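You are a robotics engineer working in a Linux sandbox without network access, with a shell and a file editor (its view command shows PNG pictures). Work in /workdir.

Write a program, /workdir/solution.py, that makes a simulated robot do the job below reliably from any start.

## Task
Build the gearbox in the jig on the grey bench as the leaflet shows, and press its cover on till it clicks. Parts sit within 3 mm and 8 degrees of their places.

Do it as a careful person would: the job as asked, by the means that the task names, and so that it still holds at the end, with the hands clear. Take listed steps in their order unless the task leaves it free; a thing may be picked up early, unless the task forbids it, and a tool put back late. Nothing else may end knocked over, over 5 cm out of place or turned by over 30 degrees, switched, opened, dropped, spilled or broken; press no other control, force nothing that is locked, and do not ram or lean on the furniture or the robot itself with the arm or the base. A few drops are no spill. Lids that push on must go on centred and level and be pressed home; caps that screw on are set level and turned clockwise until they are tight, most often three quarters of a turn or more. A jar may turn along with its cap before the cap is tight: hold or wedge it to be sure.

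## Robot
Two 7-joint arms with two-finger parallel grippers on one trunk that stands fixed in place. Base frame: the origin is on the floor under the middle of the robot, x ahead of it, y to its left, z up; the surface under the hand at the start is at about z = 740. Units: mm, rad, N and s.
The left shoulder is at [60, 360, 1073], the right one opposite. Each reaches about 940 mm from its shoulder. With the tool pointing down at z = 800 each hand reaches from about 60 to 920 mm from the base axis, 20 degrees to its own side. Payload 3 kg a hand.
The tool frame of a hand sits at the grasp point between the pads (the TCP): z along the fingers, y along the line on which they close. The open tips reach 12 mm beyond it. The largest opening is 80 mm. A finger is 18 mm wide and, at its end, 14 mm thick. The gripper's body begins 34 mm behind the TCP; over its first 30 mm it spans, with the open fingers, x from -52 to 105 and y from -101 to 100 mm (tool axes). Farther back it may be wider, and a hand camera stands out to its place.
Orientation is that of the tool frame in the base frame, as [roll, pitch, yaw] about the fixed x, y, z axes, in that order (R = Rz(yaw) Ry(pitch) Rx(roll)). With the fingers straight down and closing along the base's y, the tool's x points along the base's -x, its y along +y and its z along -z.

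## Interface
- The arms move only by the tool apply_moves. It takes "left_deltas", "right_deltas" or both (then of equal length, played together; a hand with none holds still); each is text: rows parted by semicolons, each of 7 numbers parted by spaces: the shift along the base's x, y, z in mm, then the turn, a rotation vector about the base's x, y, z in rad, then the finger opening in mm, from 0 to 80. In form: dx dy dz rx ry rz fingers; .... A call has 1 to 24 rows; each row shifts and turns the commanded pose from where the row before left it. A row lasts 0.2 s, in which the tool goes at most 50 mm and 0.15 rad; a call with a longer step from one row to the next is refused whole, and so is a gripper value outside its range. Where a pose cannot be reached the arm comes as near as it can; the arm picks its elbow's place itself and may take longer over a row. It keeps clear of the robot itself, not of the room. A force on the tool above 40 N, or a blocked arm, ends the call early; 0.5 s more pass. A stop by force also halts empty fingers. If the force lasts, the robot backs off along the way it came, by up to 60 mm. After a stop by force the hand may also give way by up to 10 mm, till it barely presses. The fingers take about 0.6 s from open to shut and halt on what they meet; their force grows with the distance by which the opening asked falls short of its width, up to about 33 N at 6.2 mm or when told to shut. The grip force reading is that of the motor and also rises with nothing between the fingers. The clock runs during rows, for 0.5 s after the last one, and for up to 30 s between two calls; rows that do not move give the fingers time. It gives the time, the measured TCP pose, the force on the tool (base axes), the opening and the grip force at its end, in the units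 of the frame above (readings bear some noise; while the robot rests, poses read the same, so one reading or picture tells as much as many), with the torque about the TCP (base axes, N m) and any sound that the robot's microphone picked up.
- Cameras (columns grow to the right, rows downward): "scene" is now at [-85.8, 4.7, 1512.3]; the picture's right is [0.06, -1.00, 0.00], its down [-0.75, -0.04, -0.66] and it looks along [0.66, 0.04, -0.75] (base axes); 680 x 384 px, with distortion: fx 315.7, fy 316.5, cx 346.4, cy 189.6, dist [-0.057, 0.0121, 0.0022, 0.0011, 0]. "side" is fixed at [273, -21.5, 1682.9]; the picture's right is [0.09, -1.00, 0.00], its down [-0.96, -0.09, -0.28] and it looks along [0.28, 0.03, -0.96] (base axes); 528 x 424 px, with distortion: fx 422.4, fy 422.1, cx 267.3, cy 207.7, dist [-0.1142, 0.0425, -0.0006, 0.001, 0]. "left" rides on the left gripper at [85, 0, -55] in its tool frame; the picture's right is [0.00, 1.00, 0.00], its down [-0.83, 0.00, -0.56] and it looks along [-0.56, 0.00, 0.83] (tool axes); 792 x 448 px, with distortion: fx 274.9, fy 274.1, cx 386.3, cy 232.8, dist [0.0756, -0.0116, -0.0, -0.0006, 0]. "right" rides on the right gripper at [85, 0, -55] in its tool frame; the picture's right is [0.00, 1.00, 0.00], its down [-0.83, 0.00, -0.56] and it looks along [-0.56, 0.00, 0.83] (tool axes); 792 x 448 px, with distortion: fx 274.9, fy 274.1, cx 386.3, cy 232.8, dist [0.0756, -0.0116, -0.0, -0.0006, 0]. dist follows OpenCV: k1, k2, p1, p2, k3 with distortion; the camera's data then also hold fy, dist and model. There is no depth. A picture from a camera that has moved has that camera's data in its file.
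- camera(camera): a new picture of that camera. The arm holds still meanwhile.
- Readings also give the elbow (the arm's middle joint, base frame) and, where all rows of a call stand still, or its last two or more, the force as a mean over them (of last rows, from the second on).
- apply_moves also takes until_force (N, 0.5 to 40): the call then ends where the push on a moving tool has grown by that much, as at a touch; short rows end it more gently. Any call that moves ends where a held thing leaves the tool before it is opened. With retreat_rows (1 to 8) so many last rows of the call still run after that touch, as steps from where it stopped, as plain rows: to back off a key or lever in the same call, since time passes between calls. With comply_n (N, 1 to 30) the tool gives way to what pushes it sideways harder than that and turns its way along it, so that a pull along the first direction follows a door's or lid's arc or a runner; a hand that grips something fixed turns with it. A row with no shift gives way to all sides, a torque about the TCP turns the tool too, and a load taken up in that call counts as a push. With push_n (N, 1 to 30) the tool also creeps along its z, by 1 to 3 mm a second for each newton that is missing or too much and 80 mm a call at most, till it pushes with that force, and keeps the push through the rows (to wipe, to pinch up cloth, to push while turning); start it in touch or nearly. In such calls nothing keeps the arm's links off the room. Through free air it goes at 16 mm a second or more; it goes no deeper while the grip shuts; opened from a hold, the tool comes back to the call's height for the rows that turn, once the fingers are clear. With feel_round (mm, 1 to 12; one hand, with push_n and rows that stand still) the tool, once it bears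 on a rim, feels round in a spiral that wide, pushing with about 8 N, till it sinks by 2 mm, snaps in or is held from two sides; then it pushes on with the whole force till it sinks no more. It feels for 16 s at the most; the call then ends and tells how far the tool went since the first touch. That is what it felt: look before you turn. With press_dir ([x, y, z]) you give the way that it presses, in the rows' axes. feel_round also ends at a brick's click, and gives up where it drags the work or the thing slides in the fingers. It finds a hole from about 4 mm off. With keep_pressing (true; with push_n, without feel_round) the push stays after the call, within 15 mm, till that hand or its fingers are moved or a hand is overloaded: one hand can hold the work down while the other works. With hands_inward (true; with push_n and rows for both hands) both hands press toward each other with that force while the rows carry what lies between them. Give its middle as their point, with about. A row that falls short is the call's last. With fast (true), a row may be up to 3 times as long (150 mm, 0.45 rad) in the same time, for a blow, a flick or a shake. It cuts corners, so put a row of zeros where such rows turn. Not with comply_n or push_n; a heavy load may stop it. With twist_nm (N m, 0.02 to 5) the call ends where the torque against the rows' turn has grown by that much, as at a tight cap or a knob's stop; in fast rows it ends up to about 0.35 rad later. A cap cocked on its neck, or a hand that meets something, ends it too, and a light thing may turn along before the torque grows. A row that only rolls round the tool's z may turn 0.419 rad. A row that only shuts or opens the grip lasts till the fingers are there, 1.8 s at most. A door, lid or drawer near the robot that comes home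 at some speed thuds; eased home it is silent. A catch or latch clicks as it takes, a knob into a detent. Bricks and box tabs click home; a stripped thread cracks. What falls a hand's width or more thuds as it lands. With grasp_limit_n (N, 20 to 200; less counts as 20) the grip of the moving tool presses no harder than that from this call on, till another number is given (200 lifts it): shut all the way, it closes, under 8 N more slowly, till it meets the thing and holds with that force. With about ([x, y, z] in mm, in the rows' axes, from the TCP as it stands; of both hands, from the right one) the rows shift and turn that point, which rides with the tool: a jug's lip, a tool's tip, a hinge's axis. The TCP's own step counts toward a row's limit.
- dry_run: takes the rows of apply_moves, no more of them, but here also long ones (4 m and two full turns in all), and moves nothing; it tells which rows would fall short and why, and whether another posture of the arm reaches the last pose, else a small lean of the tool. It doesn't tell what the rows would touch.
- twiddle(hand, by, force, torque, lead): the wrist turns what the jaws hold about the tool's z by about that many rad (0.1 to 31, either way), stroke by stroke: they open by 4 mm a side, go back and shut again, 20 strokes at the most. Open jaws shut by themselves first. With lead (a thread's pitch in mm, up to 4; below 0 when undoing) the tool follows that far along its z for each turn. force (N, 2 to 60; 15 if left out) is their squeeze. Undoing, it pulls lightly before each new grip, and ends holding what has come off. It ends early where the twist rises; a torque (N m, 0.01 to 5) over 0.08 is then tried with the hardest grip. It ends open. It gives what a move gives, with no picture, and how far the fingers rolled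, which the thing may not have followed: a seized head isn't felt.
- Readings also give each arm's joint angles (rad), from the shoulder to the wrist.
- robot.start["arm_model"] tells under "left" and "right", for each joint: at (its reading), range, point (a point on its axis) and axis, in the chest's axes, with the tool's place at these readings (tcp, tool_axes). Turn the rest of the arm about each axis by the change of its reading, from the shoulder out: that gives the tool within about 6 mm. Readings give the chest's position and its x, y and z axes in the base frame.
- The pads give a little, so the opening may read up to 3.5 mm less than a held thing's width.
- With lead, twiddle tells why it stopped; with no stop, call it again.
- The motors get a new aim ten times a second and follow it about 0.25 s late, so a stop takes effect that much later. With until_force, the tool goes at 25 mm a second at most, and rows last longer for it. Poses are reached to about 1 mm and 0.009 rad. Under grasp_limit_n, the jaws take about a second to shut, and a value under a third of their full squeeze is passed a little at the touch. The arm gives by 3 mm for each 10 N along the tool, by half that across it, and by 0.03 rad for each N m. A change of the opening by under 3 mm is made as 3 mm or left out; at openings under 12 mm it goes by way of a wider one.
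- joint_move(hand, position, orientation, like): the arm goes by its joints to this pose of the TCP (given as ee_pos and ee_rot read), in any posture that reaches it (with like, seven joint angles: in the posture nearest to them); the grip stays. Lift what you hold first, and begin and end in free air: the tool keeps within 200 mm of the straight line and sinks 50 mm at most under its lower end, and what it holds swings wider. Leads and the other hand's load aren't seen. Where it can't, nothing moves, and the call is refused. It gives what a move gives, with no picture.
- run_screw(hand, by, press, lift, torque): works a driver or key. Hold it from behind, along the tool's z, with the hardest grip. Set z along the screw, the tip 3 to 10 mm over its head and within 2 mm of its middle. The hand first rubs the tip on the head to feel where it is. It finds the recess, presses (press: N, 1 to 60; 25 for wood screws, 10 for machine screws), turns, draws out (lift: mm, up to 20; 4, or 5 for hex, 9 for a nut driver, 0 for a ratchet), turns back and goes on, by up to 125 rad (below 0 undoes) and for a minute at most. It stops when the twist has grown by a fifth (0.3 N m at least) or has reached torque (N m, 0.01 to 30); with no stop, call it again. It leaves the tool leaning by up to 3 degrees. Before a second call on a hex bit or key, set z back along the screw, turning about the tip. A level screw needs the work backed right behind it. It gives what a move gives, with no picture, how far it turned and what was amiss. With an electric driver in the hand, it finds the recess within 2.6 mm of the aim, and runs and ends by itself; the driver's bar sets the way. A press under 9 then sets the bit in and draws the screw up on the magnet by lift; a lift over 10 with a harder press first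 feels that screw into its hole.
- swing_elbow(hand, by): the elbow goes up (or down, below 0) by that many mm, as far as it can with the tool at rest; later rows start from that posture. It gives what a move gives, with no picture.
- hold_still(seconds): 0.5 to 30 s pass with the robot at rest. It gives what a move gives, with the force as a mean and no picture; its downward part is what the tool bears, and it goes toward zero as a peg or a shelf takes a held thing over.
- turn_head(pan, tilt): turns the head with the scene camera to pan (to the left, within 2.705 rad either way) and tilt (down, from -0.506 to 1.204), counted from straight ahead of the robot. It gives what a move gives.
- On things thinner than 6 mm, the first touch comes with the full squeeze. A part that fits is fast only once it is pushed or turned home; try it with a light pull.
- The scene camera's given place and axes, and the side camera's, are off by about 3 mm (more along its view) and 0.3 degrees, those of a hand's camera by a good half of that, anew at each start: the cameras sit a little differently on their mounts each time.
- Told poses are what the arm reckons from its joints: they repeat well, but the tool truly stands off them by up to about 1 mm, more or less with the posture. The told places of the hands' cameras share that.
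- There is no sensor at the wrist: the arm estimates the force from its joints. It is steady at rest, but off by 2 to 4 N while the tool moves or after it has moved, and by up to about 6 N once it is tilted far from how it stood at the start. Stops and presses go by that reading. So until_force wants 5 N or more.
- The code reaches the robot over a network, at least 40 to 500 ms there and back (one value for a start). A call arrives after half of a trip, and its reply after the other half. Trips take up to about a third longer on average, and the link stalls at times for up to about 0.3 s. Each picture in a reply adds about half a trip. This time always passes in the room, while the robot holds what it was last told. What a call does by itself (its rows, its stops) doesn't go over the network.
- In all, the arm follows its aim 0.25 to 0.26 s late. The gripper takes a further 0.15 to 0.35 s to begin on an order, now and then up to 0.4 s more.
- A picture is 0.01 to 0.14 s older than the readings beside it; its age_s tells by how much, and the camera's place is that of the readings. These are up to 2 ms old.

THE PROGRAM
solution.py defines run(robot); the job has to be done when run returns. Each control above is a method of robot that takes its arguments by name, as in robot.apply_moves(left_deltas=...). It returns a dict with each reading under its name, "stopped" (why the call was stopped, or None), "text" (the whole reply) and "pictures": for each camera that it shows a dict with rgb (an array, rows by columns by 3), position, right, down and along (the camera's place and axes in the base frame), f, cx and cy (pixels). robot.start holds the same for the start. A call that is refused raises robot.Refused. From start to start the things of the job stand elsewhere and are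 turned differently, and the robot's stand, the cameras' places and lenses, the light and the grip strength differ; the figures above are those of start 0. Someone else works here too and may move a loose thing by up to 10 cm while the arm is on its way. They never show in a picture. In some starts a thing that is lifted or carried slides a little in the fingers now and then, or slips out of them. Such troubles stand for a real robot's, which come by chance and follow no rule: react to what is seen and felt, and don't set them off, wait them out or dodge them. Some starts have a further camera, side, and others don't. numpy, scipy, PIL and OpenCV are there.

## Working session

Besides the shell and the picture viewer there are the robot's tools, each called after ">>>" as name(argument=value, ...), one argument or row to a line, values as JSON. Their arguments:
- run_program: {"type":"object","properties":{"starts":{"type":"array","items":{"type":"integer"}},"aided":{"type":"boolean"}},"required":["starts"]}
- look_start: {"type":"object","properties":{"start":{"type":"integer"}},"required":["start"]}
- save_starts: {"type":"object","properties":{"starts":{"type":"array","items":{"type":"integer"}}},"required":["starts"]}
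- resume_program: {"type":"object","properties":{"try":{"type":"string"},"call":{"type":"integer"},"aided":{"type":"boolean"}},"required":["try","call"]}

Start 0 reads:
t: 0.0
left_ee_pos: [647.2, 260.5, 1055.8]
left_ee_rot: [-3.141, 0.0, 3.141]
left_wrist_force: [0.0, 0.0, 0.0]
left_moment: [0.0, 0.0, 0.0]
left_finger_gap: 80.0
left_finger_force: 0.1
left_joint angles: [0.077, 0.157, 0.096, 1.909, -0.017, 1.077, 0.18]
left_elbow: [189.0, 342.0, 1371.9]
right_ee_pos: [587.0, -183.0, 1050.3]
right_ee_rot: [3.141, -0.002, -3.142]
right_wrist_force: [0.0, 0.0, 0.0]
right_moment: [0.0, 0.0, 0.0]
right_finger_gap: 80.0
right_finger_force: 0.1
right_joint angles: [0.243, 0.045, 0.082, 2.07, -0.003, 1.028, 0.326]
right_elbow: [151.9, -330.1, 1384.9]
chest position: [0.1, -0.1, 1072.9]
chest axes: [[1.0, 0.0004, 0.0], [-0.0004, 1.0, 0.0], [0.0, 0.0, 1.0]]
head pan, tilt: [0.059, 0.845]
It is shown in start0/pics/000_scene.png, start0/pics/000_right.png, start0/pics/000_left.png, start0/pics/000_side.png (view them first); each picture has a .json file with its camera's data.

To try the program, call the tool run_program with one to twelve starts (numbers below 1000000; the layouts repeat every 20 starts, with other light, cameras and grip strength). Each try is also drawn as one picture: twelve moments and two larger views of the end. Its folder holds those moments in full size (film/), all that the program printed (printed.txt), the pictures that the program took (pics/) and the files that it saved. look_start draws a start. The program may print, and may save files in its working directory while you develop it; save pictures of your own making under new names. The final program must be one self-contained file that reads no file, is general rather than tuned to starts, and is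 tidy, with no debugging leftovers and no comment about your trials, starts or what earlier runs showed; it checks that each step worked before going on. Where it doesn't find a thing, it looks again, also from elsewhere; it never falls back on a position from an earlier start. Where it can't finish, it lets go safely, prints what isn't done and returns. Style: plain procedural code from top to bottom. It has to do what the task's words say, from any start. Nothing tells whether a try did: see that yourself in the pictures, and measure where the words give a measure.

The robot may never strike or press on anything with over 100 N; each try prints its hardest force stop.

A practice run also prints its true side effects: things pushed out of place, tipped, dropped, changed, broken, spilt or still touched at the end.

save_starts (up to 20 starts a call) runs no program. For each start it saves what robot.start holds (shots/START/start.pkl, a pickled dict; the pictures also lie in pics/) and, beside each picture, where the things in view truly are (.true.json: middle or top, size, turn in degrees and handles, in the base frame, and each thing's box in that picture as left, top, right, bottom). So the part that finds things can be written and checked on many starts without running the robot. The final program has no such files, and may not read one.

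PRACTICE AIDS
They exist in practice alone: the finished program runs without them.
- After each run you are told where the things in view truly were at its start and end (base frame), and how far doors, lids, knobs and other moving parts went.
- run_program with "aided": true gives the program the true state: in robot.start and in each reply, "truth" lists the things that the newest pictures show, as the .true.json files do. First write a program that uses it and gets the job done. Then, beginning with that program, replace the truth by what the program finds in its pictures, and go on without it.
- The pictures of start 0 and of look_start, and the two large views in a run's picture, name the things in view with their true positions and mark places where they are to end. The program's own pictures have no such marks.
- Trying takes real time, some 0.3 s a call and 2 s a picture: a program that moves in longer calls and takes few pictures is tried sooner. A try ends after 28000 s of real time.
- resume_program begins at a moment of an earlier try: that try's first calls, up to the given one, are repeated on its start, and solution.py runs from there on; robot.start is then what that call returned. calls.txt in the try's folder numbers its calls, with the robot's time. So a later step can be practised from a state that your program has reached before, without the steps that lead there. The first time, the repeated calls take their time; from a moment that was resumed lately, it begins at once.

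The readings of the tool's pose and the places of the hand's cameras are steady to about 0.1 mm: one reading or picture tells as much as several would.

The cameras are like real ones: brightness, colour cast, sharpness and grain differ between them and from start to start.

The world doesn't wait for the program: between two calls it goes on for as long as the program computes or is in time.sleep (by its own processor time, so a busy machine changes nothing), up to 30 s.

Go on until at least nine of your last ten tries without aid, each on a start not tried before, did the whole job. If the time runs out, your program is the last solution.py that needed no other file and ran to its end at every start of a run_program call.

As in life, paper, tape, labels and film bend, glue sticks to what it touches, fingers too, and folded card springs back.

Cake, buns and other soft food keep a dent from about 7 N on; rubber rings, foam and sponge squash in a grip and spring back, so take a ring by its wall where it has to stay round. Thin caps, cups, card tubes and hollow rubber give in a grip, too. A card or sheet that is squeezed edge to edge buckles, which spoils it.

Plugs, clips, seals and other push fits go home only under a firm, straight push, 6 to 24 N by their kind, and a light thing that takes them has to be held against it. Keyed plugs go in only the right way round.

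```bash
cd /workdir; ls -laR . | head -50; for f in start0/pics/*.json; do echo $f; cat $f; echo; done; nproc; free -g; python3 -c "import numpy, scipy, cv2, PIL; print(numpy.__version__, scipy.__version__, cv2.__version__, PIL.__version__)"
```

```text
.:
total 16
drwxr-xr-x  4 agent agent 4096 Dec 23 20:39 .
drwxr-xr-x 22 root  root  4096 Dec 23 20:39 ..
drwxr-xr-x  2 agent agent 4096 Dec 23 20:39 pics
drwxr-xr-x  3 agent agent 4096 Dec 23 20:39 start0

./pics:
total 8
drwxr-xr-x 2 agent agent 4096 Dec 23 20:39 .
drwxr-xr-x 4 agent agent 4096 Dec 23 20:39 ..

./start0:
total 12
drwxr-xr-x 3 agent agent 4096 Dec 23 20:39 .
drwxr-xr-x 4 agent agent 4096 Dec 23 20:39 ..
drwxr-xr-x 2 agent agent 4096 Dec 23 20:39 pics

./start0/pics:
total 1740
drwxr-xr-x 2 agent agent   4096 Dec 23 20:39 .
drwxr-xr-x 3 agent agent   4096 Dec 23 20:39 ..
-rw-r--r-- 1 agent agent    272 Jan  1  1970 000_left.json
-rw-r--r-- 1 agent agent 487883 Jan  1  1970 000_left.png
-rw-r--r-- 1 agent agent    272 Jan  1  1970 000_right.json
-rw-r--r-- 1 agent agent 575731 Jan  1  1970 000_right.png
-rw-r--r-- 1 agent agent    271 Jan  1  1970 000_scene.json
-rw-r--r-- 1 agent agent 336291 Jan  1  1970 000_scene.png
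-rw-r--r-- 1 agent agent    274 Jan  1  1970 000_side.json
-rw-r--r-- 1 agent agent 344191 Jan  1  1970 000_side.png
start0/pics/000_left.json
{"position": [561.1, 260.7, 1110.7], "right": [-0.0002, 1.0, -0.0004], "down": [0.8267, 0.0003, 0.5627], "along": [0.5627, -0.0002, -0.8267], "f": 274.9, "cx": 386.3, "cy": 232.8, "fy": 274.1, "dist": [0.0756, -0.0116, -0.0, -0.0006, 0], "model": "radial", "age_s": 0.022}
start0/pics/000_right.json
{"position": [503.2, -183.0, 1105.3], "right": [-0.0003, 1.0, -0.001], "down": [0.8269, 0.0008, 0.5623], "along": [0.5623, -0.0007, -0.8269], "f": 274.9, "cx": 386.3, "cy": 232.8, "fy": 274.1, "dist": [0.0756, -0.0116, -0.0, -0.0006, 0], "model": "radial", "age_s": 0.037}
start0/pics/000_scene.json
{"position": [-85.8, 4.7, 1512.3], "right": [0.0595, -0.9982, 0.0], "down": [-0.7467, -0.0445, -0.6636], "along": [0.6624, 0.0395, -0.7481], "f": 315.7, "cx": 346.4, "cy": 189.6, "fy": 316.5, "dist": [-0.057, 0.0121, 0.0022, 0.0011, 0], "model": "radial", "age_s": 0.038}
start0/pics/000_side.json
{"position": [273.0, -21.5, 1682.9], "right": [0.0911, -0.9958, 0.0], "down": [-0.9554, -0.0874, -0.2819], "along": [0.2808, 0.0257, -0.9594], "f": 422.4, "cx": 267.3, "cy": 207.7, "fy": 422.1, "dist": [-0.1142, 0.0425, -0.0006, 0.001, 0], "model": "radial", "age_s": 0.048}
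2
               total        used        free      shared  buff/cache   available
Mem:               3           0           3           0           0           3
Swap:              0           0           0
2.3.5 1.16.1 4.12.0 12.3.0
```

View /workdir/start0/pics/000_scene.png

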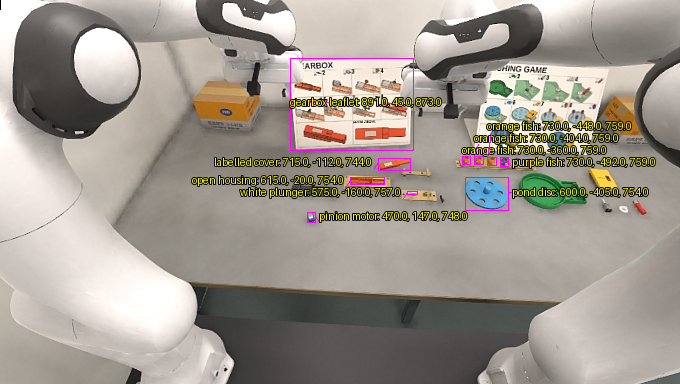

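View /workdir/start0/pics/000_right.png

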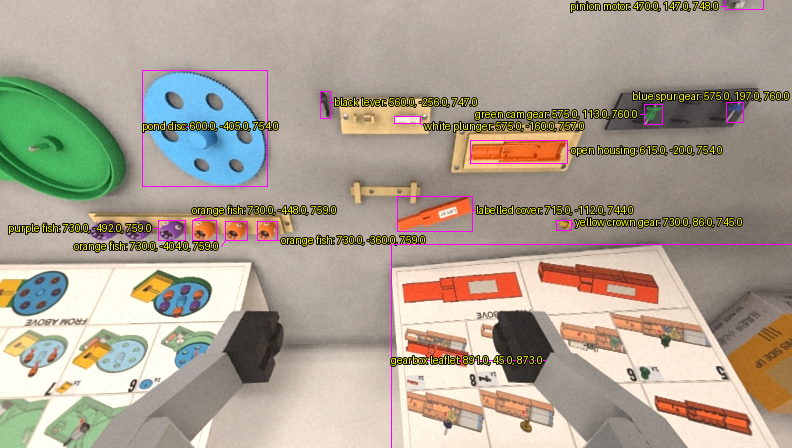

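View /workdir/start0/pics/000_left.png

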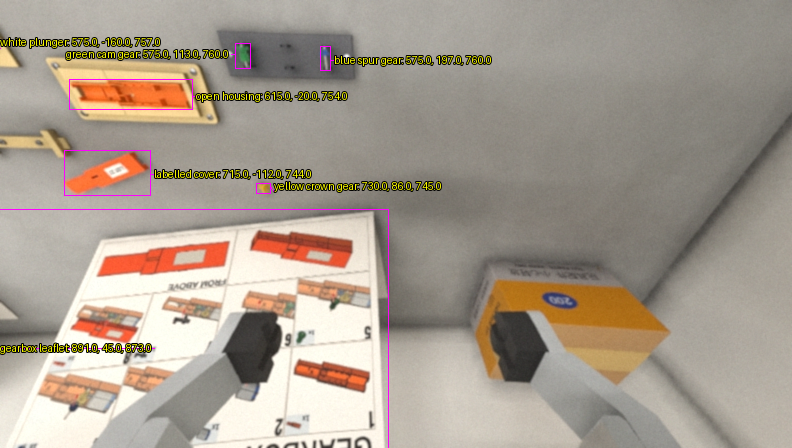

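View /workdir/start0/pics/000_side.png

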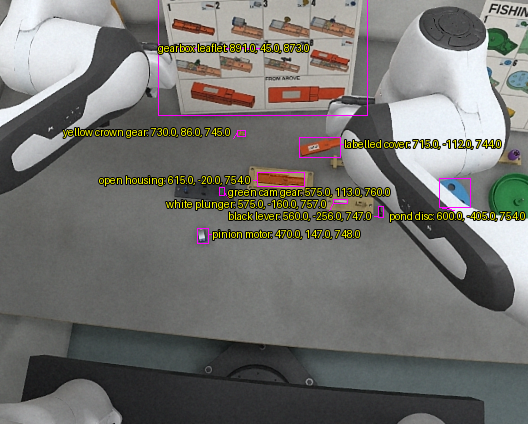

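>>> save_starts(
  starts=[0,1,2,3,4,5,6,7,8,9,10,11,12,13,14,15,16,17,18,19],
)

```text
shots/0: start.pkl, pics/000_scene.true.json, pics/000_right.true.json, pics/000_left.true.json, pics/000_side.true.json
shots/1: start.pkl, pics/000_scene.true.json, pics/000_right.true.json, pics/000_left.true.json, pics/000_side.true.json
shots/2: start.pkl, pics/000_scene.true.json, pics/000_right.true.json, pics/000_left.true.json, pics/000_side.true.json
shots/3: start.pkl, pics/000_scene.true.json, pics/000_right.true.json, pics/000_left.true.json, pics/000_side.true.json
shots/4: start.pkl, pics/000_scene.true.json, pics/000_right.true.json, pics/000_left.true.json, pics/000_side.true.json
shots/5: start.pkl, pics/000_scene.true.json, pics/000_right.true.json, pics/000_left.true.json, pics/000_side.true.json
shots/6: start.pkl, pics/000_scene.true.json, pics/000_right.true.json, pics/000_left.true.json, pics/000_side.true.json
shots/7: start.pkl, pics/000_scene.true.json, pics/000_right.true.json, pics/000_left.true.json, pics/000_side.true.json
shots/8: start.pkl, pics/000_scene.true.json, pics/000_right.true.json, pics/000_left.true.json, pics/000_side.true.json
shots/9: start.pkl, pics/000_scene.true.json, pics/000_right.true.json, pics/000_left.true.json, pics/000_side.true.json
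shots/10: start.pkl, pics/000_scene.true.json, pics/000_right.true.json, pics/000_left.true.json, pics/000_side.true.json
shots/11: start.pkl, pics/000_scene.true.json, pics/000_right.true.json, pics/000_left.true.json, pics/000_side.true.json
shots/12: start.pkl, pics/000_scene.true.json, pics/000_right.true.json, pics/000_left.true.json, pics/000_side.true.json
shots/13: start.pkl, pics/000_scene.true.json, pics/000_right.true.json, pics/000_left.true.json, pics/000_side.true.json
shots/14: start.pkl, pics/000_scene.true.json, pics/000_right.true.json, pics/000_left.true.json, pics/000_side.true.json
shots/15: start.pkl, pics/000_scene.true.json, pics/000_right.true.json, pics/000_left.true.json, pics/000_side.true.json
shots/16: start.pkl, pics/000_scene.true.json, pics/000_right.true.json, pics/000_left.true.json, pics/000_side.true.json
shots/17: start.pkl, pics/000_scene.true.json, pics/000_right.true.json, pics/000_left.true.json, pics/000_side.true.json
shots/18: start.pkl, pics/000_scene.true.json, pics/000_right.true.json, pics/000_left.true.json, pics/000_side.true.json
shots/19: start.pkl, pics/000_scene.true.json, pics/000_right.true.json, pics/000_left.true.json, pics/000_side.true.json
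```

```bash
cd /workdir; ls shots/0 shots/0/pics; cat shots/0/pics/000_right.true.json; echo; cat shots/0/pics/000_side.true.json; python3 -c "
import pickle
d=pickle.load(open('shots/0/start.pkl','rb'))
for k,v in d.items():
    if k=='pictures':
        for c,p in v.items(): print(c,{a:(b.shape if hasattr(b,'shape') else b) for a,b in p.items()})
    else: print(k,repr(v))
"
```

```text
shots/0:
pics
start.pkl

shots/0/pics:
000_left.json
000_left.png
000_left.true.json
000_right.json
000_right.png
000_right.true.json
000_scene.json
000_scene.png
000_scene.true.json
000_side.json
000_side.png
000_side.true.json
{"time_s": 0.0, "things": [{"name": "pinion motor", "centre": [470.0, 147.0, 748.0], "size": [32.0, 20.0, 15.0], "yaw": 16.0, "tilt": 0, "foot_top_z": [740.0, 755.0], "box": [725, -15, 763, 9]}, {"name": "yellow crown gear", "centre": [730.0, 86.0, 745.0], "size": [13.0, 20.0, 13.0], "yaw": -7.0, "tilt": 22, "foot_top_z": [735.0, 755.0], "box": [556, 220, 571, 230]}, {"name": "blue spur gear", "centre": [575.0, 197.0, 760.0], "size": [9.0, 20.0, 9.0], "yaw": -90.0, "tilt": 0, "foot_top_z": [755.0, 765.0], "box": [726, 102, 743, 122]}, {"name": "green cam gear", "centre": [575.0, 113.0, 760.0], "size": [11.0, 20.0, 11.0], "yaw": -90.0, "tilt": 0, "foot_top_z": [754.0, 766.0], "box": [644, 104, 662, 124]}, {"name": "white plunger", "centre": [575.0, -160.0, 757.0], "size": [30.0, 8.0, 7.0], "yaw": 90.0, "tilt": 0, "foot_top_z": [753.0, 760.0], "box": [394, 116, 420, 123]}, {"name": "black lever", "centre": [560.0, -256.0, 747.0], "size": [27.0, 6.0, 17.0], "yaw": 8.0, "tilt": 25, "foot_top_z": [733.0, 760.0], "box": [320, 91, 330, 118]}, {"name": "labelled cover", "centre": [715.0, -112.0, 744.0], "size": [110.0, 24.0, 9.0], "yaw": -69.0, "tilt": 0, "foot_top_z":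 [740.0, 749.0], "box": [397, 196, 472, 231]}, {"name": "open housing", "centre": [615.0, -20.0, 754.0], "size": [110.0, 24.0, 12.0], "yaw": -90.0, "tilt": 0, "foot_top_z": [748.0, 760.0], "box": [470, 140, 567, 163]}, {"name": "orange fish", "centre": [730.0, -360.0, 759.0], "size": [24.0, 24.0, 31.0], "yaw": -140.0, "tilt": 0, "foot_top_z": [744.0, 775.0], "box": [257, 221, 277, 240]}, {"name": "pond disc", "centre": [600.0, -405.0, 754.0], "size": [130.0, 132.0, 28.0], "yaw": -90.0, "tilt": 0, "foot_top_z": [740.0, 768.0], "box": [142, 70, 267, 186]}, {"name": "orange fish", "centre": [730.0, -404.0, 759.0], "size": [24.0, 24.0, 31.0], "yaw": -90.0, "tilt": 0, "foot_top_z": [744.0, 775.0], "box": [225, 221, 247, 240]}, {"name": "gearbox leaflet", "centre": [891.0, 45.0, 873.0], "size": [420.0, 193.0, 265.0], "yaw": -83.0, "tilt": 0, "foot_top_z": [740.0, 1005.0], "box": [391, 244, 798, 482]}, {"name": "orange fish", "centre": [730.0, -448.0, 759.0], "size": [24.0, 24.0, 31.0], "yaw": -40.0, "tilt": 0, "foot_top_z": [744.0, 775.0], "box": [192, 220, 216, 240]}, {"name": "purple fish", "centre": [730.0, -492.0, 759.0], "size": [24.0, 24.0, 31.0], "yaw": -115.0, "tilt": 0, "foot_top_z": [744.0, 775.0], "box": [158, 220, 185, 240]}]}
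{"time_s": 0.0, "things": [{"name": "pinion motor", "centre": [470.0, 147.0, 748.0], "size": [32.0, 20.0, 15.0], "yaw": 16.0, "tilt": 0, "foot_top_z": [740.0, 755.0], "box": [197, 228, 208, 243]}, {"name": "yellow crown gear", "centre": [730.0, 86.0, 745.0], "size": [13.0, 20.0, 13.0], "yaw": -7.0, "tilt": 22, "foot_top_z": [735.0, 755.0], "box": [237, 130, 245, 136]}, {"name": "blue spur gear", "centre": [575.0, 197.0, 760.0], "size": [9.0, 20.0, 9.0], "yaw": -90.0, "tilt": 0, "foot_top_z": [755.0, 765.0]}, {"name": "green cam gear", "centre": [575.0, 113.0, 760.0], "size": [11.0, 20.0, 11.0], "yaw": -90.0, "tilt": 0, "foot_top_z": [754.0, 766.0], "box": [219, 187, 224, 195]}, {"name": "white plunger", "centre": [575.0, -160.0, 757.0], "size": [30.0, 8.0, 7.0], "yaw": 90.0, "tilt": 0, "foot_top_z": [753.0, 760.0], "box": [333, 199, 347, 203]}, {"name": "black lever", "centre": [560.0, -256.0, 747.0], "size": [27.0, 6.0, 17.0], "yaw": 8.0, "tilt": 25, "foot_top_z": [733.0, 760.0], "box": [378, 206, 383, 217]}, {"name": "labelled cover", "centre": [715.0, -112.0, 744.0], "size": [110.0, 24.0, 9.0], "yaw": -69.0, "tilt": 0, "foot_top_z": [740.0, 749.0], "box": [299, 137, 340, 157]}, {"name": "open housing", "centre": [615.0, -20.0, 754.0], "size": [110.0, 24.0, 12.0], "yaw": -90.0, "tilt": 0, "foot_top_z": [748.0, 760.0], "box": [257, 172, 304, 186]}, {"name": "orange fish", "centre": [730.0, -360.0, 759.0], "size": [24.0, 24.0, 31.0], "yaw": -140.0, "tilt": 0, "foot_top_z": [744.0, 775.0]}, {"name": "pond disc", "centre": [600.0, -405.0, 754.0], "size": [130.0, 132.0, 28.0], "yaw": -90.0, "tilt": 0, "foot_top_z": [740.0, 768.0], "box": [439, 178, 470, 207]}, {"name": "orange fish", "centre": [730.0, -404.0, 759.0], "size": [24.0, 24.0, 31.0], "yaw": -90.0, "tilt": 0, "foot_top_z":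 [744.0, 775.0]}, {"name": "gearbox leaflet", "centre": [891.0, 45.0, 873.0], "size": [420.0, 193.0, 265.0], "yaw": -83.0, "tilt": 0, "foot_top_z": [740.0, 1005.0], "box": [158, -17, 367, 115]}, {"name": "orange fish", "centre": [730.0, -448.0, 759.0], "size": [24.0, 24.0, 31.0], "yaw": -40.0, "tilt": 0, "foot_top_z": [744.0, 775.0]}, {"name": "purple fish", "centre": [730.0, -492.0, 759.0], "size": [24.0, 24.0, 31.0], "yaw": -115.0, "tilt": 0, "foot_top_z": [744.0, 775.0]}]}stopped None
text 't: 0.0\nleft_ee_pos: [647.2, 260.5, 1055.8]\nleft_ee_rot: [-3.141, 0.0, 3.141]\nleft_wrist_force: [0.0, 0.0, 0.0]\nleft_moment: [0.0, 0.0, 0.0]\nleft_finger_gap: 80.0\nleft_finger_force: 0.1\nleft_joint angles: [0.077, 0.157, 0.096, 1.909, -0.017, 1.077, 0.18]\nleft_elbow: [189.0, 342.0, 1371.9]\nright_ee_pos: [587.0, -183.0, 1050.3]\nright_ee_rot: [3.141, -0.002, -3.142]\nright_wrist_force: [0.0, 0.0, 0.0]\nright_moment: [0.0, 0.0, 0.0]\nright_finger_gap: 80.0\nright_finger_force: 0.1\nright_joint angles: [0.243, 0.045, 0.082, 2.07, -0.003, 1.028, 0.326]\nright_elbow: [151.9, -330.1, 1384.9]\nchest position: [0.1, -0.1, 1072.9]\nchest axes: [[1.0, 0.0004, 0.0], [-0.0004, 1.0, 0.0], [0.0, 0.0, 1.0]]\nhead pan, tilt: [0.059, 0.845]'
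t 0.0
left_ee_pos [647.2, 260.5, 1055.8]
left_ee_rot [-3.141, 0.0, 3.141]
left_wrist_force [0.0, 0.0, 0.0]
left_moment [0.0, 0.0, 0.0]
left_finger_gap 80.0
left_finger_force 0.1
left_joint angles [0.077, 0.157, 0.096, 1.909, -0.017, 1.077, 0.18]
left_elbow [189.0, 342.0, 1371.9]
right_ee_pos [587.0, -183.0, 1050.3]
right_ee_rot [3.141, -0.002, -3.142]
right_wrist_force [0.0, 0.0, 0.0]
right_moment [0.0, 0.0, 0.0]
right_finger_gap 80.0
right_finger_force 0.1
right_joint angles [0.243, 0.045, 0.082, 2.07, -0.003, 1.028, 0.326]
right_elbow [151.9, -330.1, 1384.9]
chest position [0.1, -0.1, 1072.9]
chest axes [[1.0, 0.0004, 0.0], [-0.0004, 1.0, 0.0], [0.0, 0.0, 1.0]]
head pan, tilt [0.059, 0.845]
scene {'position': (3,), 'right': (3,), 'down': (3,), 'along': (3,), 'f': 315.7, 'cx': 346.4, 'cy': 189.6, 'fy': 316.5, 'dist': (5,), 'model': 'radial', 'age_s': 0.038, 'rgb': (384, 680, 3)}
right {'position': (3,), 'right': (3,), 'down': (3,), 'along': (3,), 'f': 274.9, 'cx': 386.3, 'cy': 232.8, 'fy': 274.1, 'dist': (5,), 'model': 'radial', 'age_s': 0.037, 'rgb': (448, 792, 3)}
left {'position': (3,), 'right': (3,), 'down': (3,), 'along': (3,), 'f': 274.9, 'cx': 386.3, 'cy': 232.8, 'fy': 274.1, 'dist': (5,), 'model': 'radial', 'age_s': 0.022, 'rgb': (448, 792, 3)}
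side {'position': (3,), 'right': (3,), 'down': (3,), 'along': (3,), 'f': 422.4, 'cx': 267.3, 'cy': 207.7, 'fy': 422.1, 'dist': (5,), 'model': 'radial', 'age_s': 0.048, 'rgb': (424, 528, 3)}
arm_model {'left': {'at': [0.07697, 0.15673, 0.09634, 1.90904, -0.01728, 1.07687, 0.18012], 'range': [[-2.86234, 2.86234], [-1.72788, 1.72788], [-2.86234, 2.86234], [0.10472, 3.03687], [-2.86234, 2.86234], [-0.57596, 3.12414], [-3.64774, 2.07694]], 'point': [[60.0, 360.0, 0.0], [60.0, 360.0, 0.0], [109.2, 356.2, 312.1], [189.5, 342.0, 299.3], [560.8, 275.8, 189.8], [560.8, 275.8, 189.8], [647.3, 260.0, 82.7]], 'axis': [[0.0, 0.0, -1.0], [0.0769, 0.997, 0.0], [-0.1557, 0.012, -0.9877], [0.1714, 0.9851, -0.015], [-0.8661, 0.1579, 0.4743], [0.1794, 0.9838, 0.0002], [0.0003, -0.0002, 1.0]], 'slides': [False, False, False, False, False, False, False], 'tcp': [647.3, 260.0, -17.3], 'tool_axes': [[-1.0, 0.0003, 0.0003], [0.0003, 1.0, 0.0002], [-0.0003, 0.0002, -1.0]]}, 'right': {'at': [0.24208, 0.04485, 0.0829, 2.06926, -0.00384, 1.02852, 0.3269], 'range': [[-2.86234, 2.86234], [-1.72788, 1.72788], [-2.86234, 2.86234], [0.10472, 3.03687], [-2.86234, 2.86234], [-0.57596, 3.12414], [-3.64774, 2.07694]], 'point': [[60.0, -360.0, 0.0], [60.0, -360.0, 0.0], [73.7, -356.6, 315.7], [151.8, -330.3, 312.0], [503.7, -211.3, 184.2], [503.7, -211.3, 184.2], [586.9, -183.1, 77.2]], 'axis': [[0.0, 0.0, 1.0], [-0.2397, 0.9709, 0.0], [0.0434, 0.0107, 0.999], [-0.3191, 0.9477, 0.0037], [0.8108, 0.275, -0.5167], [-0.3209, 0.9471, 0.0005], [-0.0009, 0.0002, -1.0]], 'slides': [False, False, False, False, False, False, False], 'tcp': [586.8, -183.1, -22.8], 'tool_axes': [[-1.0, 0.0001, 0.0009], [0.0001, 1.0, 0.0002], [-0.0009, 0.0002, -1.0]]}}
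```

```bash
cd /workdir; cat > /tmp/summ.py <<'E'
import json,glob,pickle
for s in range(20):
    T={}
    for f in glob.glob(f'shots/{s}/pics/*.true.json'):
        for t in json.load(open(f))['things']:
            T[t['name']]=t
    d=pickle.load(open(f'shots/{s}/start.pkl','rb'))
    print('---',s,d['left_ee_pos'],d['right_ee_pos'],d['chest position'],d['chest axes'][0],d['head pan, tilt'],list(d['pictures']), d['pictures']['left']['f'],d['pictures']['left']['dist'])
    for n in sorted(T):
        if 'fish' in n or 'pond' in n: continue
        t=T[n]; print('   %-20s'%n,t['centre'],t['size'],t['yaw'],t['tilt'],t['foot_top_z'])
E
python3 /tmp/summ.py
```

```text
--- 0 [647.2, 260.5, 1055.8] [587.0, -183.0, 1050.3] [0.1, -0.1, 1072.9] [1.0, 0.0004, 0.0] [0.059, 0.845] ['scene', 'right', 'left', 'side'] 274.9 [ 0.0756 -0.0116 -0.     -0.0006  0.    ]
   black lever          [560.0, -256.0, 747.0] [27.0, 6.0, 17.0] 8.0 25 [733.0, 760.0]
   blue spur gear       [575.0, 197.0, 760.0] [9.0, 20.0, 9.0] -90.0 0 [755.0, 765.0]
   gearbox leaflet      [891.0, 45.0, 873.0] [420.0, 193.0, 265.0] -83.0 0 [740.0, 1005.0]
   green cam gear       [575.0, 113.0, 760.0] [11.0, 20.0, 11.0] -90.0 0 [754.0, 766.0]
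   labelled cover       [715.0, -112.0, 744.0] [110.0, 24.0, 9.0] -69.0 0 [740.0, 749.0]
   open housing         [615.0, -20.0, 754.0] [110.0, 24.0, 12.0] -90.0 0 [748.0, 760.0]
   pinion motor         [470.0, 147.0, 748.0] [32.0, 20.0, 15.0] 16.0 0 [740.0, 755.0]
   white plunger        [575.0, -160.0, 757.0] [30.0, 8.0, 7.0] 90.0 0 [753.0, 760.0]
   yellow crown gear    [730.0, 86.0, 745.0] [13.0, 20.0, 13.0] -7.0 22 [735.0, 755.0]
--- 1 [629.7, 278.2, 1046.3] [505.6, -217.3, 998.8] [0.0, -0.1, 1072.9] [1.0, 0.0, 0.0] [-0.045, 0.792] ['scene', 'right', 'left', 'side'] 274.9 [ 0.0756 -0.0116 -0.     -0.0006  0.    ]
   black lever          [648.0, -272.0, 747.0] [27.0, 6.0, 17.0] 60.0 25 [733.0, 760.0]
   blue spur gear       [625.0, 197.0, 760.0] [9.0, 20.0, 9.0] -90.0 0 [755.0, 765.0]
   gearbox leaflet      [903.0, -99.0, 873.0] [420.0, 193.0, 265.0] -79.0 0 [740.0, 1005.0]
   green cam gear       [625.0, 113.0, 760.0] [11.0, 20.0, 11.0] -90.0 0 [754.0, 766.0]
   labelled cover       [725.0, -185.0, 754.0] [110.0, 24.0, 9.0] -90.0 0 [750.0, 759.0]
   open housing         [665.0, -20.0, 754.0] [110.0, 24.0, 12.0] -90.0 0 [748.0, 760.0]
   pinion motor         [695.0, 93.0, 748.0] [32.0, 20.0, 15.0] -93.0 0 [740.0, 755.0]
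   white plunger        [625.0, -160.0, 757.0] [30.0, 8.0, 7.0] 90.0 0 [753.0, 760.0]
   yellow crown gear    [758.0, 156.0, 745.0] [13.0, 20.0, 13.0] -52.0 22 [735.0, 755.0]
--- 2 [477.5, 234.0, 986.7] [570.0, -162.8, 1080.0] [0.0, 0.0, 1072.9] [1.0, 0.0, 0.0] [0.065, 0.815] ['scene', 'right', 'left', 'side'] 274.9 [ 0.0756 -0.0116 -0.     -0.0006  0.    ]
   black lever          [524.0, -110.0, 747.0] [27.0, 6.0, 17.0] -74.0 25 [733.0, 760.0]
   blue spur gear       [625.0, 247.0, 760.0] [9.0, 20.0, 9.0] -90.0 0 [755.0, 765.0]
   gearbox leaflet      [925.0, -49.0, 873.0] [420.0, 193.0, 265.0] -101.0 0 [740.0, 1005.0]
   green cam gear       [625.0, 163.0, 760.0] [11.0, 20.0, 11.0] -90.0 0 [754.0, 766.0]
   labelled cover       [682.0, -182.0, 744.0] [110.0, 24.0, 9.0] -82.0 0 [740.0, 749.0]
   open housing         [665.0, 30.0, 754.0] [110.0, 24.0, 12.0] -90.0 0 [748.0, 760.0]
   pinion motor         [585.0, 300.0, 748.0] [32.0, 20.0, 15.0] 87.0 0 [740.0, 755.0]
   white plunger        [625.0, -110.0, 757.0] [30.0, 8.0, 7.0] 90.0 0 [753.0, 760.0]
   yellow crown gear    [727.0, 32.0, 745.0] [13.0, 20.0, 13.0] -119.0 22 [735.0, 755.0]
--- 3 [531.5, 94.1, 1025.7] [482.1, -374.9, 1076.1] [-0.0, 0.0, 1072.9] [1.0, 0.0, 0.0] [-0.199, 0.796] ['scene', 'right', 'left', 'side'] 274.9 [ 0.0756 -0.0116 -0.     -0.0006  0.    ]
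   black lever          [700.0, -257.0, 748.0] [27.0, 6.0, 17.0] -128.0 8 [738.0, 759.0]
   blue spur gear       [675.0, 97.0, 760.0] [9.0, 20.0, 9.0] -90.0 0 [755.0, 765.0]
   green cam gear       [675.0, 13.0, 760.0] [11.0, 20.0, 11.0] -90.0 0 [754.0, 766.0]
   labelled cover       [774.0, -324.0, 754.0] [110.0, 24.0, 9.0] -92.0 0 [750.0, 759.0]
   open housing         [715.0, -120.0, 754.0] [110.0, 24.0, 12.0] -90.0 0 [748.0, 760.0]
   pinion motor         [569.0, -112.0, 748.0] [32.0, 20.0, 15.0] -70.0 0 [740.0, 755.0]
   white plunger        [675.0, -260.0, 757.0] [30.0, 8.0, 7.0] 90.0 0 [753.0, 760.0]
   yellow crown gear    [655.0, -194.0, 745.0] [13.0, 20.0, 13.0] 126.0 22 [735.0, 755.0]
--- 4 [639.8, 253.4, 1042.1] [490.3, -226.0, 1064.5] [0.0, 0.1, 1072.9] [1.0, 0.0004, 0.0] [0.108, 0.845] ['scene', 'right', 'left', 'side'] 274.9 [ 0.0756 -0.0116 -0.     -0.0006  0.    ]
   black lever          [684.0, -160.0, 747.0] [27.0, 6.0, 17.0] 144.0 25 [733.0, 760.0]
   blue spur gear       [625.0, 247.0, 760.0] [9.0, 20.0, 9.0] -90.0 0 [755.0, 765.0]
   gearbox leaflet      [921.0, 17.0, 873.0] [420.0, 193.0, 265.0] -102.0 0 [740.0, 1005.0]
   green cam gear       [625.0, 163.0, 760.0] [11.0, 20.0, 11.0] -90.0 0 [754.0, 766.0]
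   labelled cover       [745.0, -130.0, 750.0] [110.0, 24.0, 9.0] -91.0 30 [740.0, 760.0]
   open housing         [665.0, 30.0, 754.0] [110.0, 24.0, 12.0] -90.0 0 [748.0, 760.0]
   pinion motor         [583.0, 64.0, 748.0] [32.0, 20.0, 15.0] 60.0 0 [740.0, 755.0]
   white plunger        [625.0, -110.0, 757.0] [30.0, 8.0, 7.0] 90.0 0 [753.0, 760.0]
   yellow crown gear    [549.0, -114.0, 745.0] [13.0, 20.0, 13.0] 71.0 26 [733.0, 756.0]
--- 5 [664.8, 209.0, 991.4] [629.9, -226.3, 1051.4] [0.2, -0.2, 1073.3] [1.0, 0.0004, 0.0] [-0.073, 0.866] ['scene', 'right', 'left', 'side'] 274.9 [ 0.0756 -0.0116 -0.     -0.0006  0.    ]
   black lever          [575.0, 44.0, 746.0] [27.0, 6.0, 17.0] -133.0 53 [735.0, 757.0]
   blue spur gear       [575.0, 197.0, 760.0] [9.0, 20.0, 9.0] -90.0 0 [755.0, 765.0]
   gearbox leaflet      [839.0, -17.0, 873.0] [420.0, 193.0, 265.0] -94.0 0 [740.0, 1005.0]
   green cam gear       [575.0, 113.0, 760.0] [11.0, 20.0, 11.0] -90.0 0 [754.0, 766.0]
   labelled cover       [631.0, -185.0, 744.0] [110.0, 24.0, 9.0] -94.0 0 [740.0, 749.0]
   open housing         [615.0, -20.0, 754.0] [110.0, 24.0, 12.0] -90.0 0 [748.0, 760.0]
   pinion motor         [494.0, 156.0, 748.0] [32.0, 20.0, 15.0] 74.0 0 [740.0, 755.0]
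   white plunger        [575.0, -160.0, 757.0] [30.0, 8.0, 7.0] 90.0 0 [753.0, 760.0]
   yellow crown gear    [521.0, -62.0, 745.0] [13.0, 20.0, 13.0] -56.0 22 [735.0, 755.0]
--- 6 [511.0, 222.2, 982.5] [511.0, -159.4, 1005.1] [-0.1, -0.1, 1073.1] [1.0, 0.0004, 0.0] [-0.068, 0.846] ['scene', 'right', 'left', 'side'] 274.9 [ 0.0756 -0.0116 -0.     -0.0006  0.    ]
   black lever          [664.0, -25.0, 743.0] [27.0, 6.0, 17.0] -146.0 90 [739.0, 747.0]
   blue spur gear       [575.0, 197.0, 760.0] [9.0, 20.0, 9.0] -90.0 0 [755.0, 765.0]
   gearbox leaflet      [892.0, -61.0, 873.0] [420.0, 193.0, 265.0] -88.0 0 [740.0, 1005.0]
   green cam gear       [575.0, 113.0, 760.0] [11.0, 20.0, 11.0] -90.0 0 [754.0, 766.0]
   labelled cover       [739.0, -158.0, 744.0] [110.0, 24.0, 9.0] -88.0 0 [740.0, 749.0]
   open housing         [615.0, -20.0, 754.0] [110.0, 24.0, 12.0] -90.0 0 [748.0, 760.0]
   pinion motor         [504.0, 156.0, 748.0] [32.0, 20.0, 15.0] 102.0 0 [740.0, 755.0]
   white plunger        [575.0, -160.0, 757.0] [30.0, 8.0, 7.0] 90.0 0 [753.0, 760.0]
   yellow crown gear    [735.0, 118.0, 745.0] [13.0, 20.0, 13.0] 48.0 22 [735.0, 755.0]
--- 7 [635.1, 201.2, 1086.9] [448.1, -271.4, 1064.9] [-0.2, -0.1, 1073.0] [1.0, 0.0004, 0.0] [-0.176, 0.86] ['scene', 'right', 'left', 'side'] 274.9 [ 0.0756 -0.0116 -0.     -0.0006  0.    ]
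   black lever          [682.0, -77.0, 747.0] [27.0, 6.0, 17.0] -20.0 25 [733.0, 760.0]
   blue spur gear       [575.0, 97.0, 760.0] [9.0, 20.0, 9.0] -90.0 0 [755.0, 765.0]
   green cam gear       [575.0, 13.0, 760.0] [11.0, 20.0, 11.0] -90.0 0 [754.0, 766.0]
   labelled cover       [628.0, -328.0, 744.0] [110.0, 24.0, 9.0] -96.0 0 [740.0, 749.0]
   open housing         [615.0, -120.0, 754.0] [110.0, 24.0, 12.0] -90.0 0 [748.0, 760.0]
   pinion motor         [540.0, 194.0, 748.0] [32.0, 20.0, 15.0] 160.0 0 [740.0, 755.0]
   white plunger        [575.0, -260.0, 757.0] [30.0, 8.0, 7.0] 90.0 0 [753.0, 760.0]
   yellow crown gear    [727.0, 16.0, 745.0] [13.0, 20.0, 13.0] 161.0 22 [735.0, 755.0]
--- 8 [511.8, 174.3, 1075.6] [560.1, -226.7, 1028.6] [-0.2, -0.1, 1073.0] [1.0, 0.0004, 0.0] [0.084, 0.843] ['scene', 'right', 'left', 'side'] 274.9 [ 0.0756 -0.0116 -0.     -0.0006  0.    ]
   black lever          [625.0, -214.0, 747.0] [27.0, 6.0, 17.0] -122.0 25 [733.0, 760.0]
   blue spur gear       [575.0, 197.0, 760.0] [9.0, 20.0, 9.0] -90.0 0 [755.0, 765.0]
   gearbox leaflet      [890.0, -53.0, 873.0] [420.0, 193.0, 265.0] -89.0 0 [740.0, 1005.0]
   green cam gear       [575.0, 113.0, 760.0] [11.0, 20.0, 11.0] -90.0 0 [754.0, 766.0]
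   labelled cover       [736.0, -196.0, 744.0] [110.0, 24.0, 9.0] -90.0 0 [740.0, 749.0]
   open housing         [615.0, -20.0, 754.0] [110.0, 24.0, 12.0] -90.0 0 [748.0, 760.0]
   pinion motor         [679.0, -17.0, 748.0] [32.0, 20.0, 15.0] -135.0 0 [740.0, 755.0]
   white plunger        [575.0, -160.0, 757.0] [30.0, 8.0, 7.0] 90.0 0 [753.0, 760.0]
   yellow crown gear    [714.0, 106.0, 745.0] [13.0, 20.0, 13.0] 157.0 26 [733.0, 756.0]
--- 9 [582.3, 329.1, 1005.8] [636.9, -114.1, 1073.2] [0.0, 0.0, 1073.1] [1.0, 0.0004, 0.0] [0.496, 0.784] ['scene', 'right', 'left', 'side'] 274.9 [ 0.0756 -0.0116 -0.     -0.0006  0.    ]
   black lever          [498.0, 99.0, 747.0] [27.0, 6.0, 17.0] -109.0 25 [733.0, 760.0]
   blue spur gear       [575.0, 247.0, 760.0] [9.0, 20.0, 9.0] -90.0 0 [755.0, 765.0]
   gearbox leaflet      [883.0, 18.0, 873.0] [420.0, 193.0, 265.0] -97.0 0 [740.0, 1005.0]
   green cam gear       [575.0, 163.0, 760.0] [11.0, 20.0, 11.0] -90.0 0 [754.0, 766.0]
   labelled cover       [720.0, -37.0, 744.0] [110.0, 24.0, 9.0] -95.0 0 [740.0, 749.0]
   open housing         [615.0, 30.0, 754.0] [110.0, 24.0, 12.0] -90.0 0 [748.0, 760.0]
   pinion motor         [442.0, 298.0, 748.0] [32.0, 20.0, 15.0] -120.0 0 [740.0, 755.0]
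   white plunger        [575.0, -110.0, 757.0] [30.0, 8.0, 7.0] 90.0 0 [753.0, 760.0]
   yellow crown gear    [737.0, 90.0, 745.0] [13.0, 20.0, 13.0] 13.0 26 [733.0, 756.0]
--- 10 [521.6, 314.9, 1028.5] [641.3, -154.2, 1023.9] [0.0, -0.1, 1073.2] [1.0, 0.0004, 0.0] [0.099, 0.766] ['scene', 'right', 'left', 'side'] 274.9 [ 0.0756 -0.0116 -0.     -0.0006  0.    ]
   black lever          [699.0, -123.0, 747.0] [27.0, 6.0, 17.0] 87.0 25 [733.0, 760.0]
   blue spur gear       [675.0, 297.0, 760.0] [9.0, 20.0, 9.0] -90.0 0 [755.0, 765.0]
   gearbox leaflet      [929.0, 132.0, 873.0] [420.0, 193.0, 265.0] -86.0 0 [740.0, 1005.0]
   green cam gear       [675.0, 213.0, 760.0] [11.0, 20.0, 11.0] -90.0 0 [754.0, 766.0]
   labelled cover       [737.0, -106.0, 744.0] [110.0, 24.0, 9.0] -83.0 0 [740.0, 749.0]
   open housing         [715.0, 80.0, 754.0] [110.0, 24.0, 12.0] -90.0 0 [748.0, 760.0]
   pinion motor         [597.0, 108.0, 748.0] [32.0, 20.0, 15.0] -96.0 0 [740.0, 755.0]
   white plunger        [675.0, -60.0, 757.0] [30.0, 8.0, 7.0] 90.0 0 [753.0, 760.0]
   yellow crown gear    [783.0, 163.0, 745.0] [13.0, 20.0, 13.0] 127.0 22 [735.0, 755.0]
--- 11 [633.2, 234.2, 1037.5] [607.1, -276.7, 1021.3] [-0.1, 0.0, 1072.9] [1.0, 0.0004, 0.0] [0.016, 0.796] ['scene', 'right', 'left', 'side'] 274.9 [ 0.0756 -0.0116 -0.     -0.0006  0.    ]
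   black lever          [715.0, 5.0, 747.0] [27.0, 6.0, 17.0] 1.0 25 [733.0, 760.0]
   blue spur gear       [625.0, 247.0, 760.0] [9.0, 20.0, 9.0] -90.0 0 [755.0, 765.0]
   gearbox leaflet      [896.0, 80.0, 873.0] [420.0, 193.0, 265.0] -96.0 0 [740.0, 1005.0]
   green cam gear       [625.0, 163.0, 760.0] [11.0, 20.0, 11.0] -90.0 0 [754.0, 766.0]
   labelled cover       [674.0, -184.0, 744.0] [110.0, 24.0, 9.0] -96.0 0 [740.0, 749.0]
   open housing         [665.0, 30.0, 754.0] [110.0, 24.0, 12.0] -90.0 0 [748.0, 760.0]
   pinion motor         [700.0, 175.0, 748.0] [32.0, 20.0, 15.0] -172.0 0 [740.0, 755.0]
   white plunger        [625.0, -110.0, 757.0] [30.0, 8.0, 7.0] 90.0 0 [753.0, 760.0]
   yellow crown gear    [600.0, 126.0, 745.0] [13.0, 20.0, 13.0] 139.0 22 [735.0, 755.0]
--- 12 [503.4, 292.9, 1090.7] [505.7, -115.4, 1043.3] [-0.1, 0.0, 1073.0] [1.0, 0.0004, 0.0] [0.007, 0.791] ['scene', 'right', 'left', 'side'] 274.9 [ 0.0756 -0.0116 -0.     -0.0006  0.    ]
   black lever          [717.0, -75.0, 747.0] [27.0, 6.0, 17.0] -14.0 25 [733.0, 760.0]
   blue spur gear       [675.0, 247.0, 760.0] [9.0, 20.0, 9.0] -90.0 0 [755.0, 765.0]
   green cam gear       [675.0, 163.0, 760.0] [11.0, 20.0, 11.0] -90.0 0 [754.0, 766.0]
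   labelled cover       [775.0, -135.0, 754.0] [110.0, 24.0, 9.0] -90.0 0 [750.0, 759.0]
   open housing         [715.0, 30.0, 754.0] [110.0, 24.0, 12.0] -90.0 0 [748.0, 760.0]
   pinion motor         [715.0, 307.0, 748.0] [32.0, 20.0, 15.0] -58.0 0 [740.0, 755.0]
   white plunger        [675.0, -110.0, 757.0] [30.0, 8.0, 7.0] 90.0 0 [753.0, 760.0]
   yellow crown gear    [587.0, -59.0, 745.0] [13.0, 20.0, 13.0] -1.0 22 [735.0, 755.0]
--- 13 [491.1, 195.4, 1048.7] [544.7, -196.3, 1009.7] [0.1, 0.3, 1073.1] [1.0, 0.0004, 0.0] [-0.11, 0.82] ['scene', 'right', 'left', 'side'] 274.9 [ 0.0756 -0.0116 -0.     -0.0006  0.    ]
   black lever          [634.0, -180.0, 747.0] [27.0, 6.0, 17.0] 36.0 25 [733.0, 760.0]
   blue spur gear       [575.0, 197.0, 760.0] [9.0, 20.0, 9.0] -90.0 0 [755.0, 765.0]
   gearbox leaflet      [877.0, -17.0, 873.0] [420.0, 193.0, 265.0] -98.0 0 [740.0, 1005.0]
   green cam gear       [575.0, 113.0, 760.0] [11.0, 20.0, 11.0] -90.0 0 [754.0, 766.0]
   labelled cover       [675.0, -185.0, 754.0] [110.0, 24.0, 9.0] -90.0 0 [750.0, 759.0]
   open housing         [615.0, -20.0, 754.0] [110.0, 24.0, 12.0] -90.0 0 [748.0, 760.0]
   pinion motor         [678.0, 113.0, 748.0] [32.0, 20.0, 15.0] 133.0 0 [740.0, 755.0]
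   white plunger        [575.0, -160.0, 757.0] [30.0, 8.0, 7.0] 90.0 0 [753.0, 760.0]
   yellow crown gear    [719.0, -94.0, 745.0] [13.0, 20.0, 13.0] 68.0 26 [733.0, 756.0]
--- 14 [524.1, 223.9, 1010.5] [604.3, -231.0, 1069.6] [-0.1, 0.0, 1073.0] [1.0, 0.0004, 0.0] [-0.098, 0.838] ['scene', 'right', 'left', 'side'] 274.9 [ 0.0756 -0.0116 -0.     -0.0006  0.    ]
   black lever          [513.0, -240.0, 747.0] [27.0, 6.0, 17.0] 118.0 25 [733.0, 760.0]
   blue spur gear       [575.0, 197.0, 760.0] [9.0, 20.0, 9.0] -90.0 0 [755.0, 765.0]
   gearbox leaflet      [854.0, -62.0, 873.0] [420.0, 193.0, 265.0] -78.0 0 [740.0, 1005.0]
   green cam gear       [575.0, 113.0, 760.0] [11.0, 20.0, 11.0] -90.0 0 [754.0, 766.0]
   labelled cover       [675.0, -185.0, 754.0] [110.0, 24.0, 9.0] -90.0 0 [750.0, 759.0]
   open housing         [615.0, -20.0, 754.0] [110.0, 24.0, 12.0] -90.0 0 [748.0, 760.0]
   pinion motor         [515.0, 97.0, 748.0] [32.0, 20.0, 15.0] -17.0 0 [740.0, 755.0]
   white plunger        [575.0, -160.0, 757.0] [30.0, 8.0, 7.0] 90.0 0 [753.0, 760.0]
   yellow crown gear    [548.0, -153.0, 746.0] [13.0, 20.0, 13.0] 128.0 3 [739.0, 754.0]
--- 15 [637.2, 163.3, 1064.6] [589.7, -300.3, 984.5] [-0.0, 0.2, 1072.9] [1.0, 0.0004, 0.0] [-0.005, 0.833] ['scene', 'right', 'left', 'side'] 274.9 [ 0.0756 -0.0116 -0.     -0.0006  0.    ]
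   black lever          [543.0, -69.0, 747.0] [27.0, 6.0, 17.0] -176.0 25 [733.0, 760.0]
   blue spur gear       [575.0, 197.0, 760.0] [9.0, 20.0, 9.0] -90.0 0 [755.0, 765.0]
   gearbox leaflet      [850.0, -94.0, 873.0] [420.0, 193.0, 265.0] -87.0 0 [740.0, 1005.0]
   green cam gear       [575.0, 113.0, 760.0] [11.0, 20.0, 11.0] -90.0 0 [754.0, 766.0]
   labelled cover       [676.0, -181.0, 754.0] [110.0, 24.0, 9.0] -93.0 0 [750.0, 759.0]
   open housing         [615.0, -20.0, 754.0] [110.0, 24.0, 12.0] -90.0 0 [748.0, 760.0]
   pinion motor         [518.0, -28.0, 748.0] [32.0, 20.0, 15.0] 33.0 0 [740.0, 755.0]
   white plunger        [575.0, -160.0, 757.0] [30.0, 8.0, 7.0] 90.0 0 [753.0, 760.0]
   yellow crown gear    [649.0, 150.0, 745.0] [13.0, 20.0, 13.0] 37.0 26 [733.0, 756.0]
--- 16 [551.6, 255.0, 1011.4] [556.8, -282.7, 1086.8] [-0.2, 0.0, 1073.0] [1.0, 0.0, 0.0] [0.094, 0.792] ['scene', 'right', 'left', 'side'] 274.9 [ 0.0756 -0.0116 -0.     -0.0006  0.    ]
   black lever          [792.0, 82.0, 747.0] [27.0, 6.0, 17.0] -133.0 25 [733.0, 760.0]
   blue spur gear       [675.0, 197.0, 760.0] [9.0, 20.0, 9.0] -90.0 0 [755.0, 765.0]
   green cam gear       [675.0, 113.0, 760.0] [11.0, 20.0, 11.0] -90.0 0 [754.0, 766.0]
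   labelled cover       [777.0, -62.0, 744.0] [110.0, 24.0, 9.0] -91.0 0 [740.0, 749.0]
   open housing         [715.0, -20.0, 754.0] [110.0, 24.0, 12.0] -90.0 0 [748.0, 760.0]
   pinion motor         [596.0, 63.0, 748.0] [32.0, 20.0, 15.0] -36.0 0 [740.0, 755.0]
   white plunger        [675.0, -160.0, 757.0] [30.0, 8.0, 7.0] 90.0 0 [753.0, 760.0]
   yellow crown gear    [761.0, 215.0, 745.0] [13.0, 20.0, 13.0] 145.0 22 [735.0, 755.0]
--- 17 [508.5, 89.7, 985.3] [478.4, -308.0, 1080.7] [0.0, -0.2, 1072.9] [1.0, 0.0004, 0.0] [-0.028, 0.871] ['scene', 'right', 'left', 'side'] 274.9 [ 0.0756 -0.0116 -0.     -0.0006  0.    ]
   black lever          [484.0, -227.0, 747.0] [27.0, 6.0, 17.0] 48.0 25 [733.0, 760.0]
   blue spur gear       [575.0, 97.0, 760.0] [9.0, 20.0, 9.0] -90.0 0 [755.0, 765.0]
   green cam gear       [575.0, 13.0, 760.0] [11.0, 20.0, 11.0] -90.0 0 [754.0, 766.0]
   labelled cover       [724.0, -291.0, 744.0] [110.0, 24.0, 9.0] -102.0 0 [740.0, 749.0]
   open housing         [615.0, -120.0, 754.0] [110.0, 24.0, 12.0] -90.0 0 [748.0, 760.0]
   pinion motor         [460.0, -89.0, 748.0] [32.0, 20.0, 15.0] 70.0 0 [740.0, 755.0]
   white plunger        [575.0, -260.0, 757.0] [30.0, 8.0, 7.0] 90.0 0 [753.0, 760.0]
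   yellow crown gear    [686.0, -49.0, 745.0] [13.0, 20.0, 13.0] 88.0 26 [733.0, 756.0]
--- 18 [527.2, 254.1, 1042.5] [628.2, -238.5, 1031.9] [-0.1, -0.0, 1073.0] [1.0, 0.0004, 0.0] [0.12, 0.787] ['scene', 'right', 'left', 'side'] 274.9 [ 0.0756 -0.0116 -0.     -0.0006  0.    ]
   black lever          [605.0, -54.0, 747.0] [27.0, 6.0, 17.0] 104.0 25 [733.0, 760.0]
   blue spur gear       [625.0, 197.0, 760.0] [9.0, 20.0, 9.0] -90.0 0 [755.0, 765.0]
   green cam gear       [625.0, 113.0, 760.0] [11.0, 20.0, 11.0] -90.0 0 [754.0, 766.0]
   labelled cover       [792.0, -155.0, 744.0] [110.0, 24.0, 9.0] -95.0 0 [740.0, 749.0]
   open housing         [665.0, -20.0, 754.0] [110.0, 24.0, 12.0] -90.0 0 [748.0, 760.0]
   pinion motor         [737.0, 244.0, 748.0] [32.0, 20.0, 15.0] -75.0 0 [740.0, 755.0]
   white plunger        [625.0, -160.0, 757.0] [30.0, 8.0, 7.0] 90.0 0 [753.0, 760.0]
   yellow crown gear    [780.0, 38.0, 745.0] [13.0, 20.0, 13.0] -33.0 22 [735.0, 755.0]
--- 19 [544.5, 229.3, 1049.5] [535.3, -216.1, 1018.0] [-0.1, -0.0, 1073.1] [1.0, 0.0004, 0.0] [0.009, 0.85] ['scene', 'right', 'left', 'side'] 274.9 [ 0.0756 -0.0116 -0.     -0.0006  0.    ]
   black lever          [484.0, -189.0, 747.0] [27.0, 6.0, 17.0] 29.0 25 [733.0, 760.0]
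   blue spur gear       [575.0, 197.0, 760.0] [9.0, 20.0, 9.0] -90.0 0 [755.0, 765.0]
   gearbox leaflet      [843.0, 50.0, 873.0] [420.0, 193.0, 265.0] -94.0 0 [740.0, 1005.0]
   green cam gear       [575.0, 113.0, 760.0] [11.0, 20.0, 11.0] -90.0 0 [754.0, 766.0]
   labelled cover       [696.0, -185.0, 750.0] [110.0, 24.0, 9.0] -94.0 30 [740.0, 760.0]
   open housing         [615.0, -20.0, 754.0] [110.0, 24.0, 12.0] -90.0 0 [748.0, 760.0]
   pinion motor         [693.0, 35.0, 748.0] [32.0, 20.0, 15.0] -69.0 0 [740.0, 755.0]
   white plunger        [575.0, -160.0, 757.0] [30.0, 8.0, 7.0] 90.0 0 [753.0, 760.0]
   yellow crown gear    [541.0, 104.0, 745.0] [13.0, 20.0, 13.0] 150.0 22 [735.0, 755.0]
```

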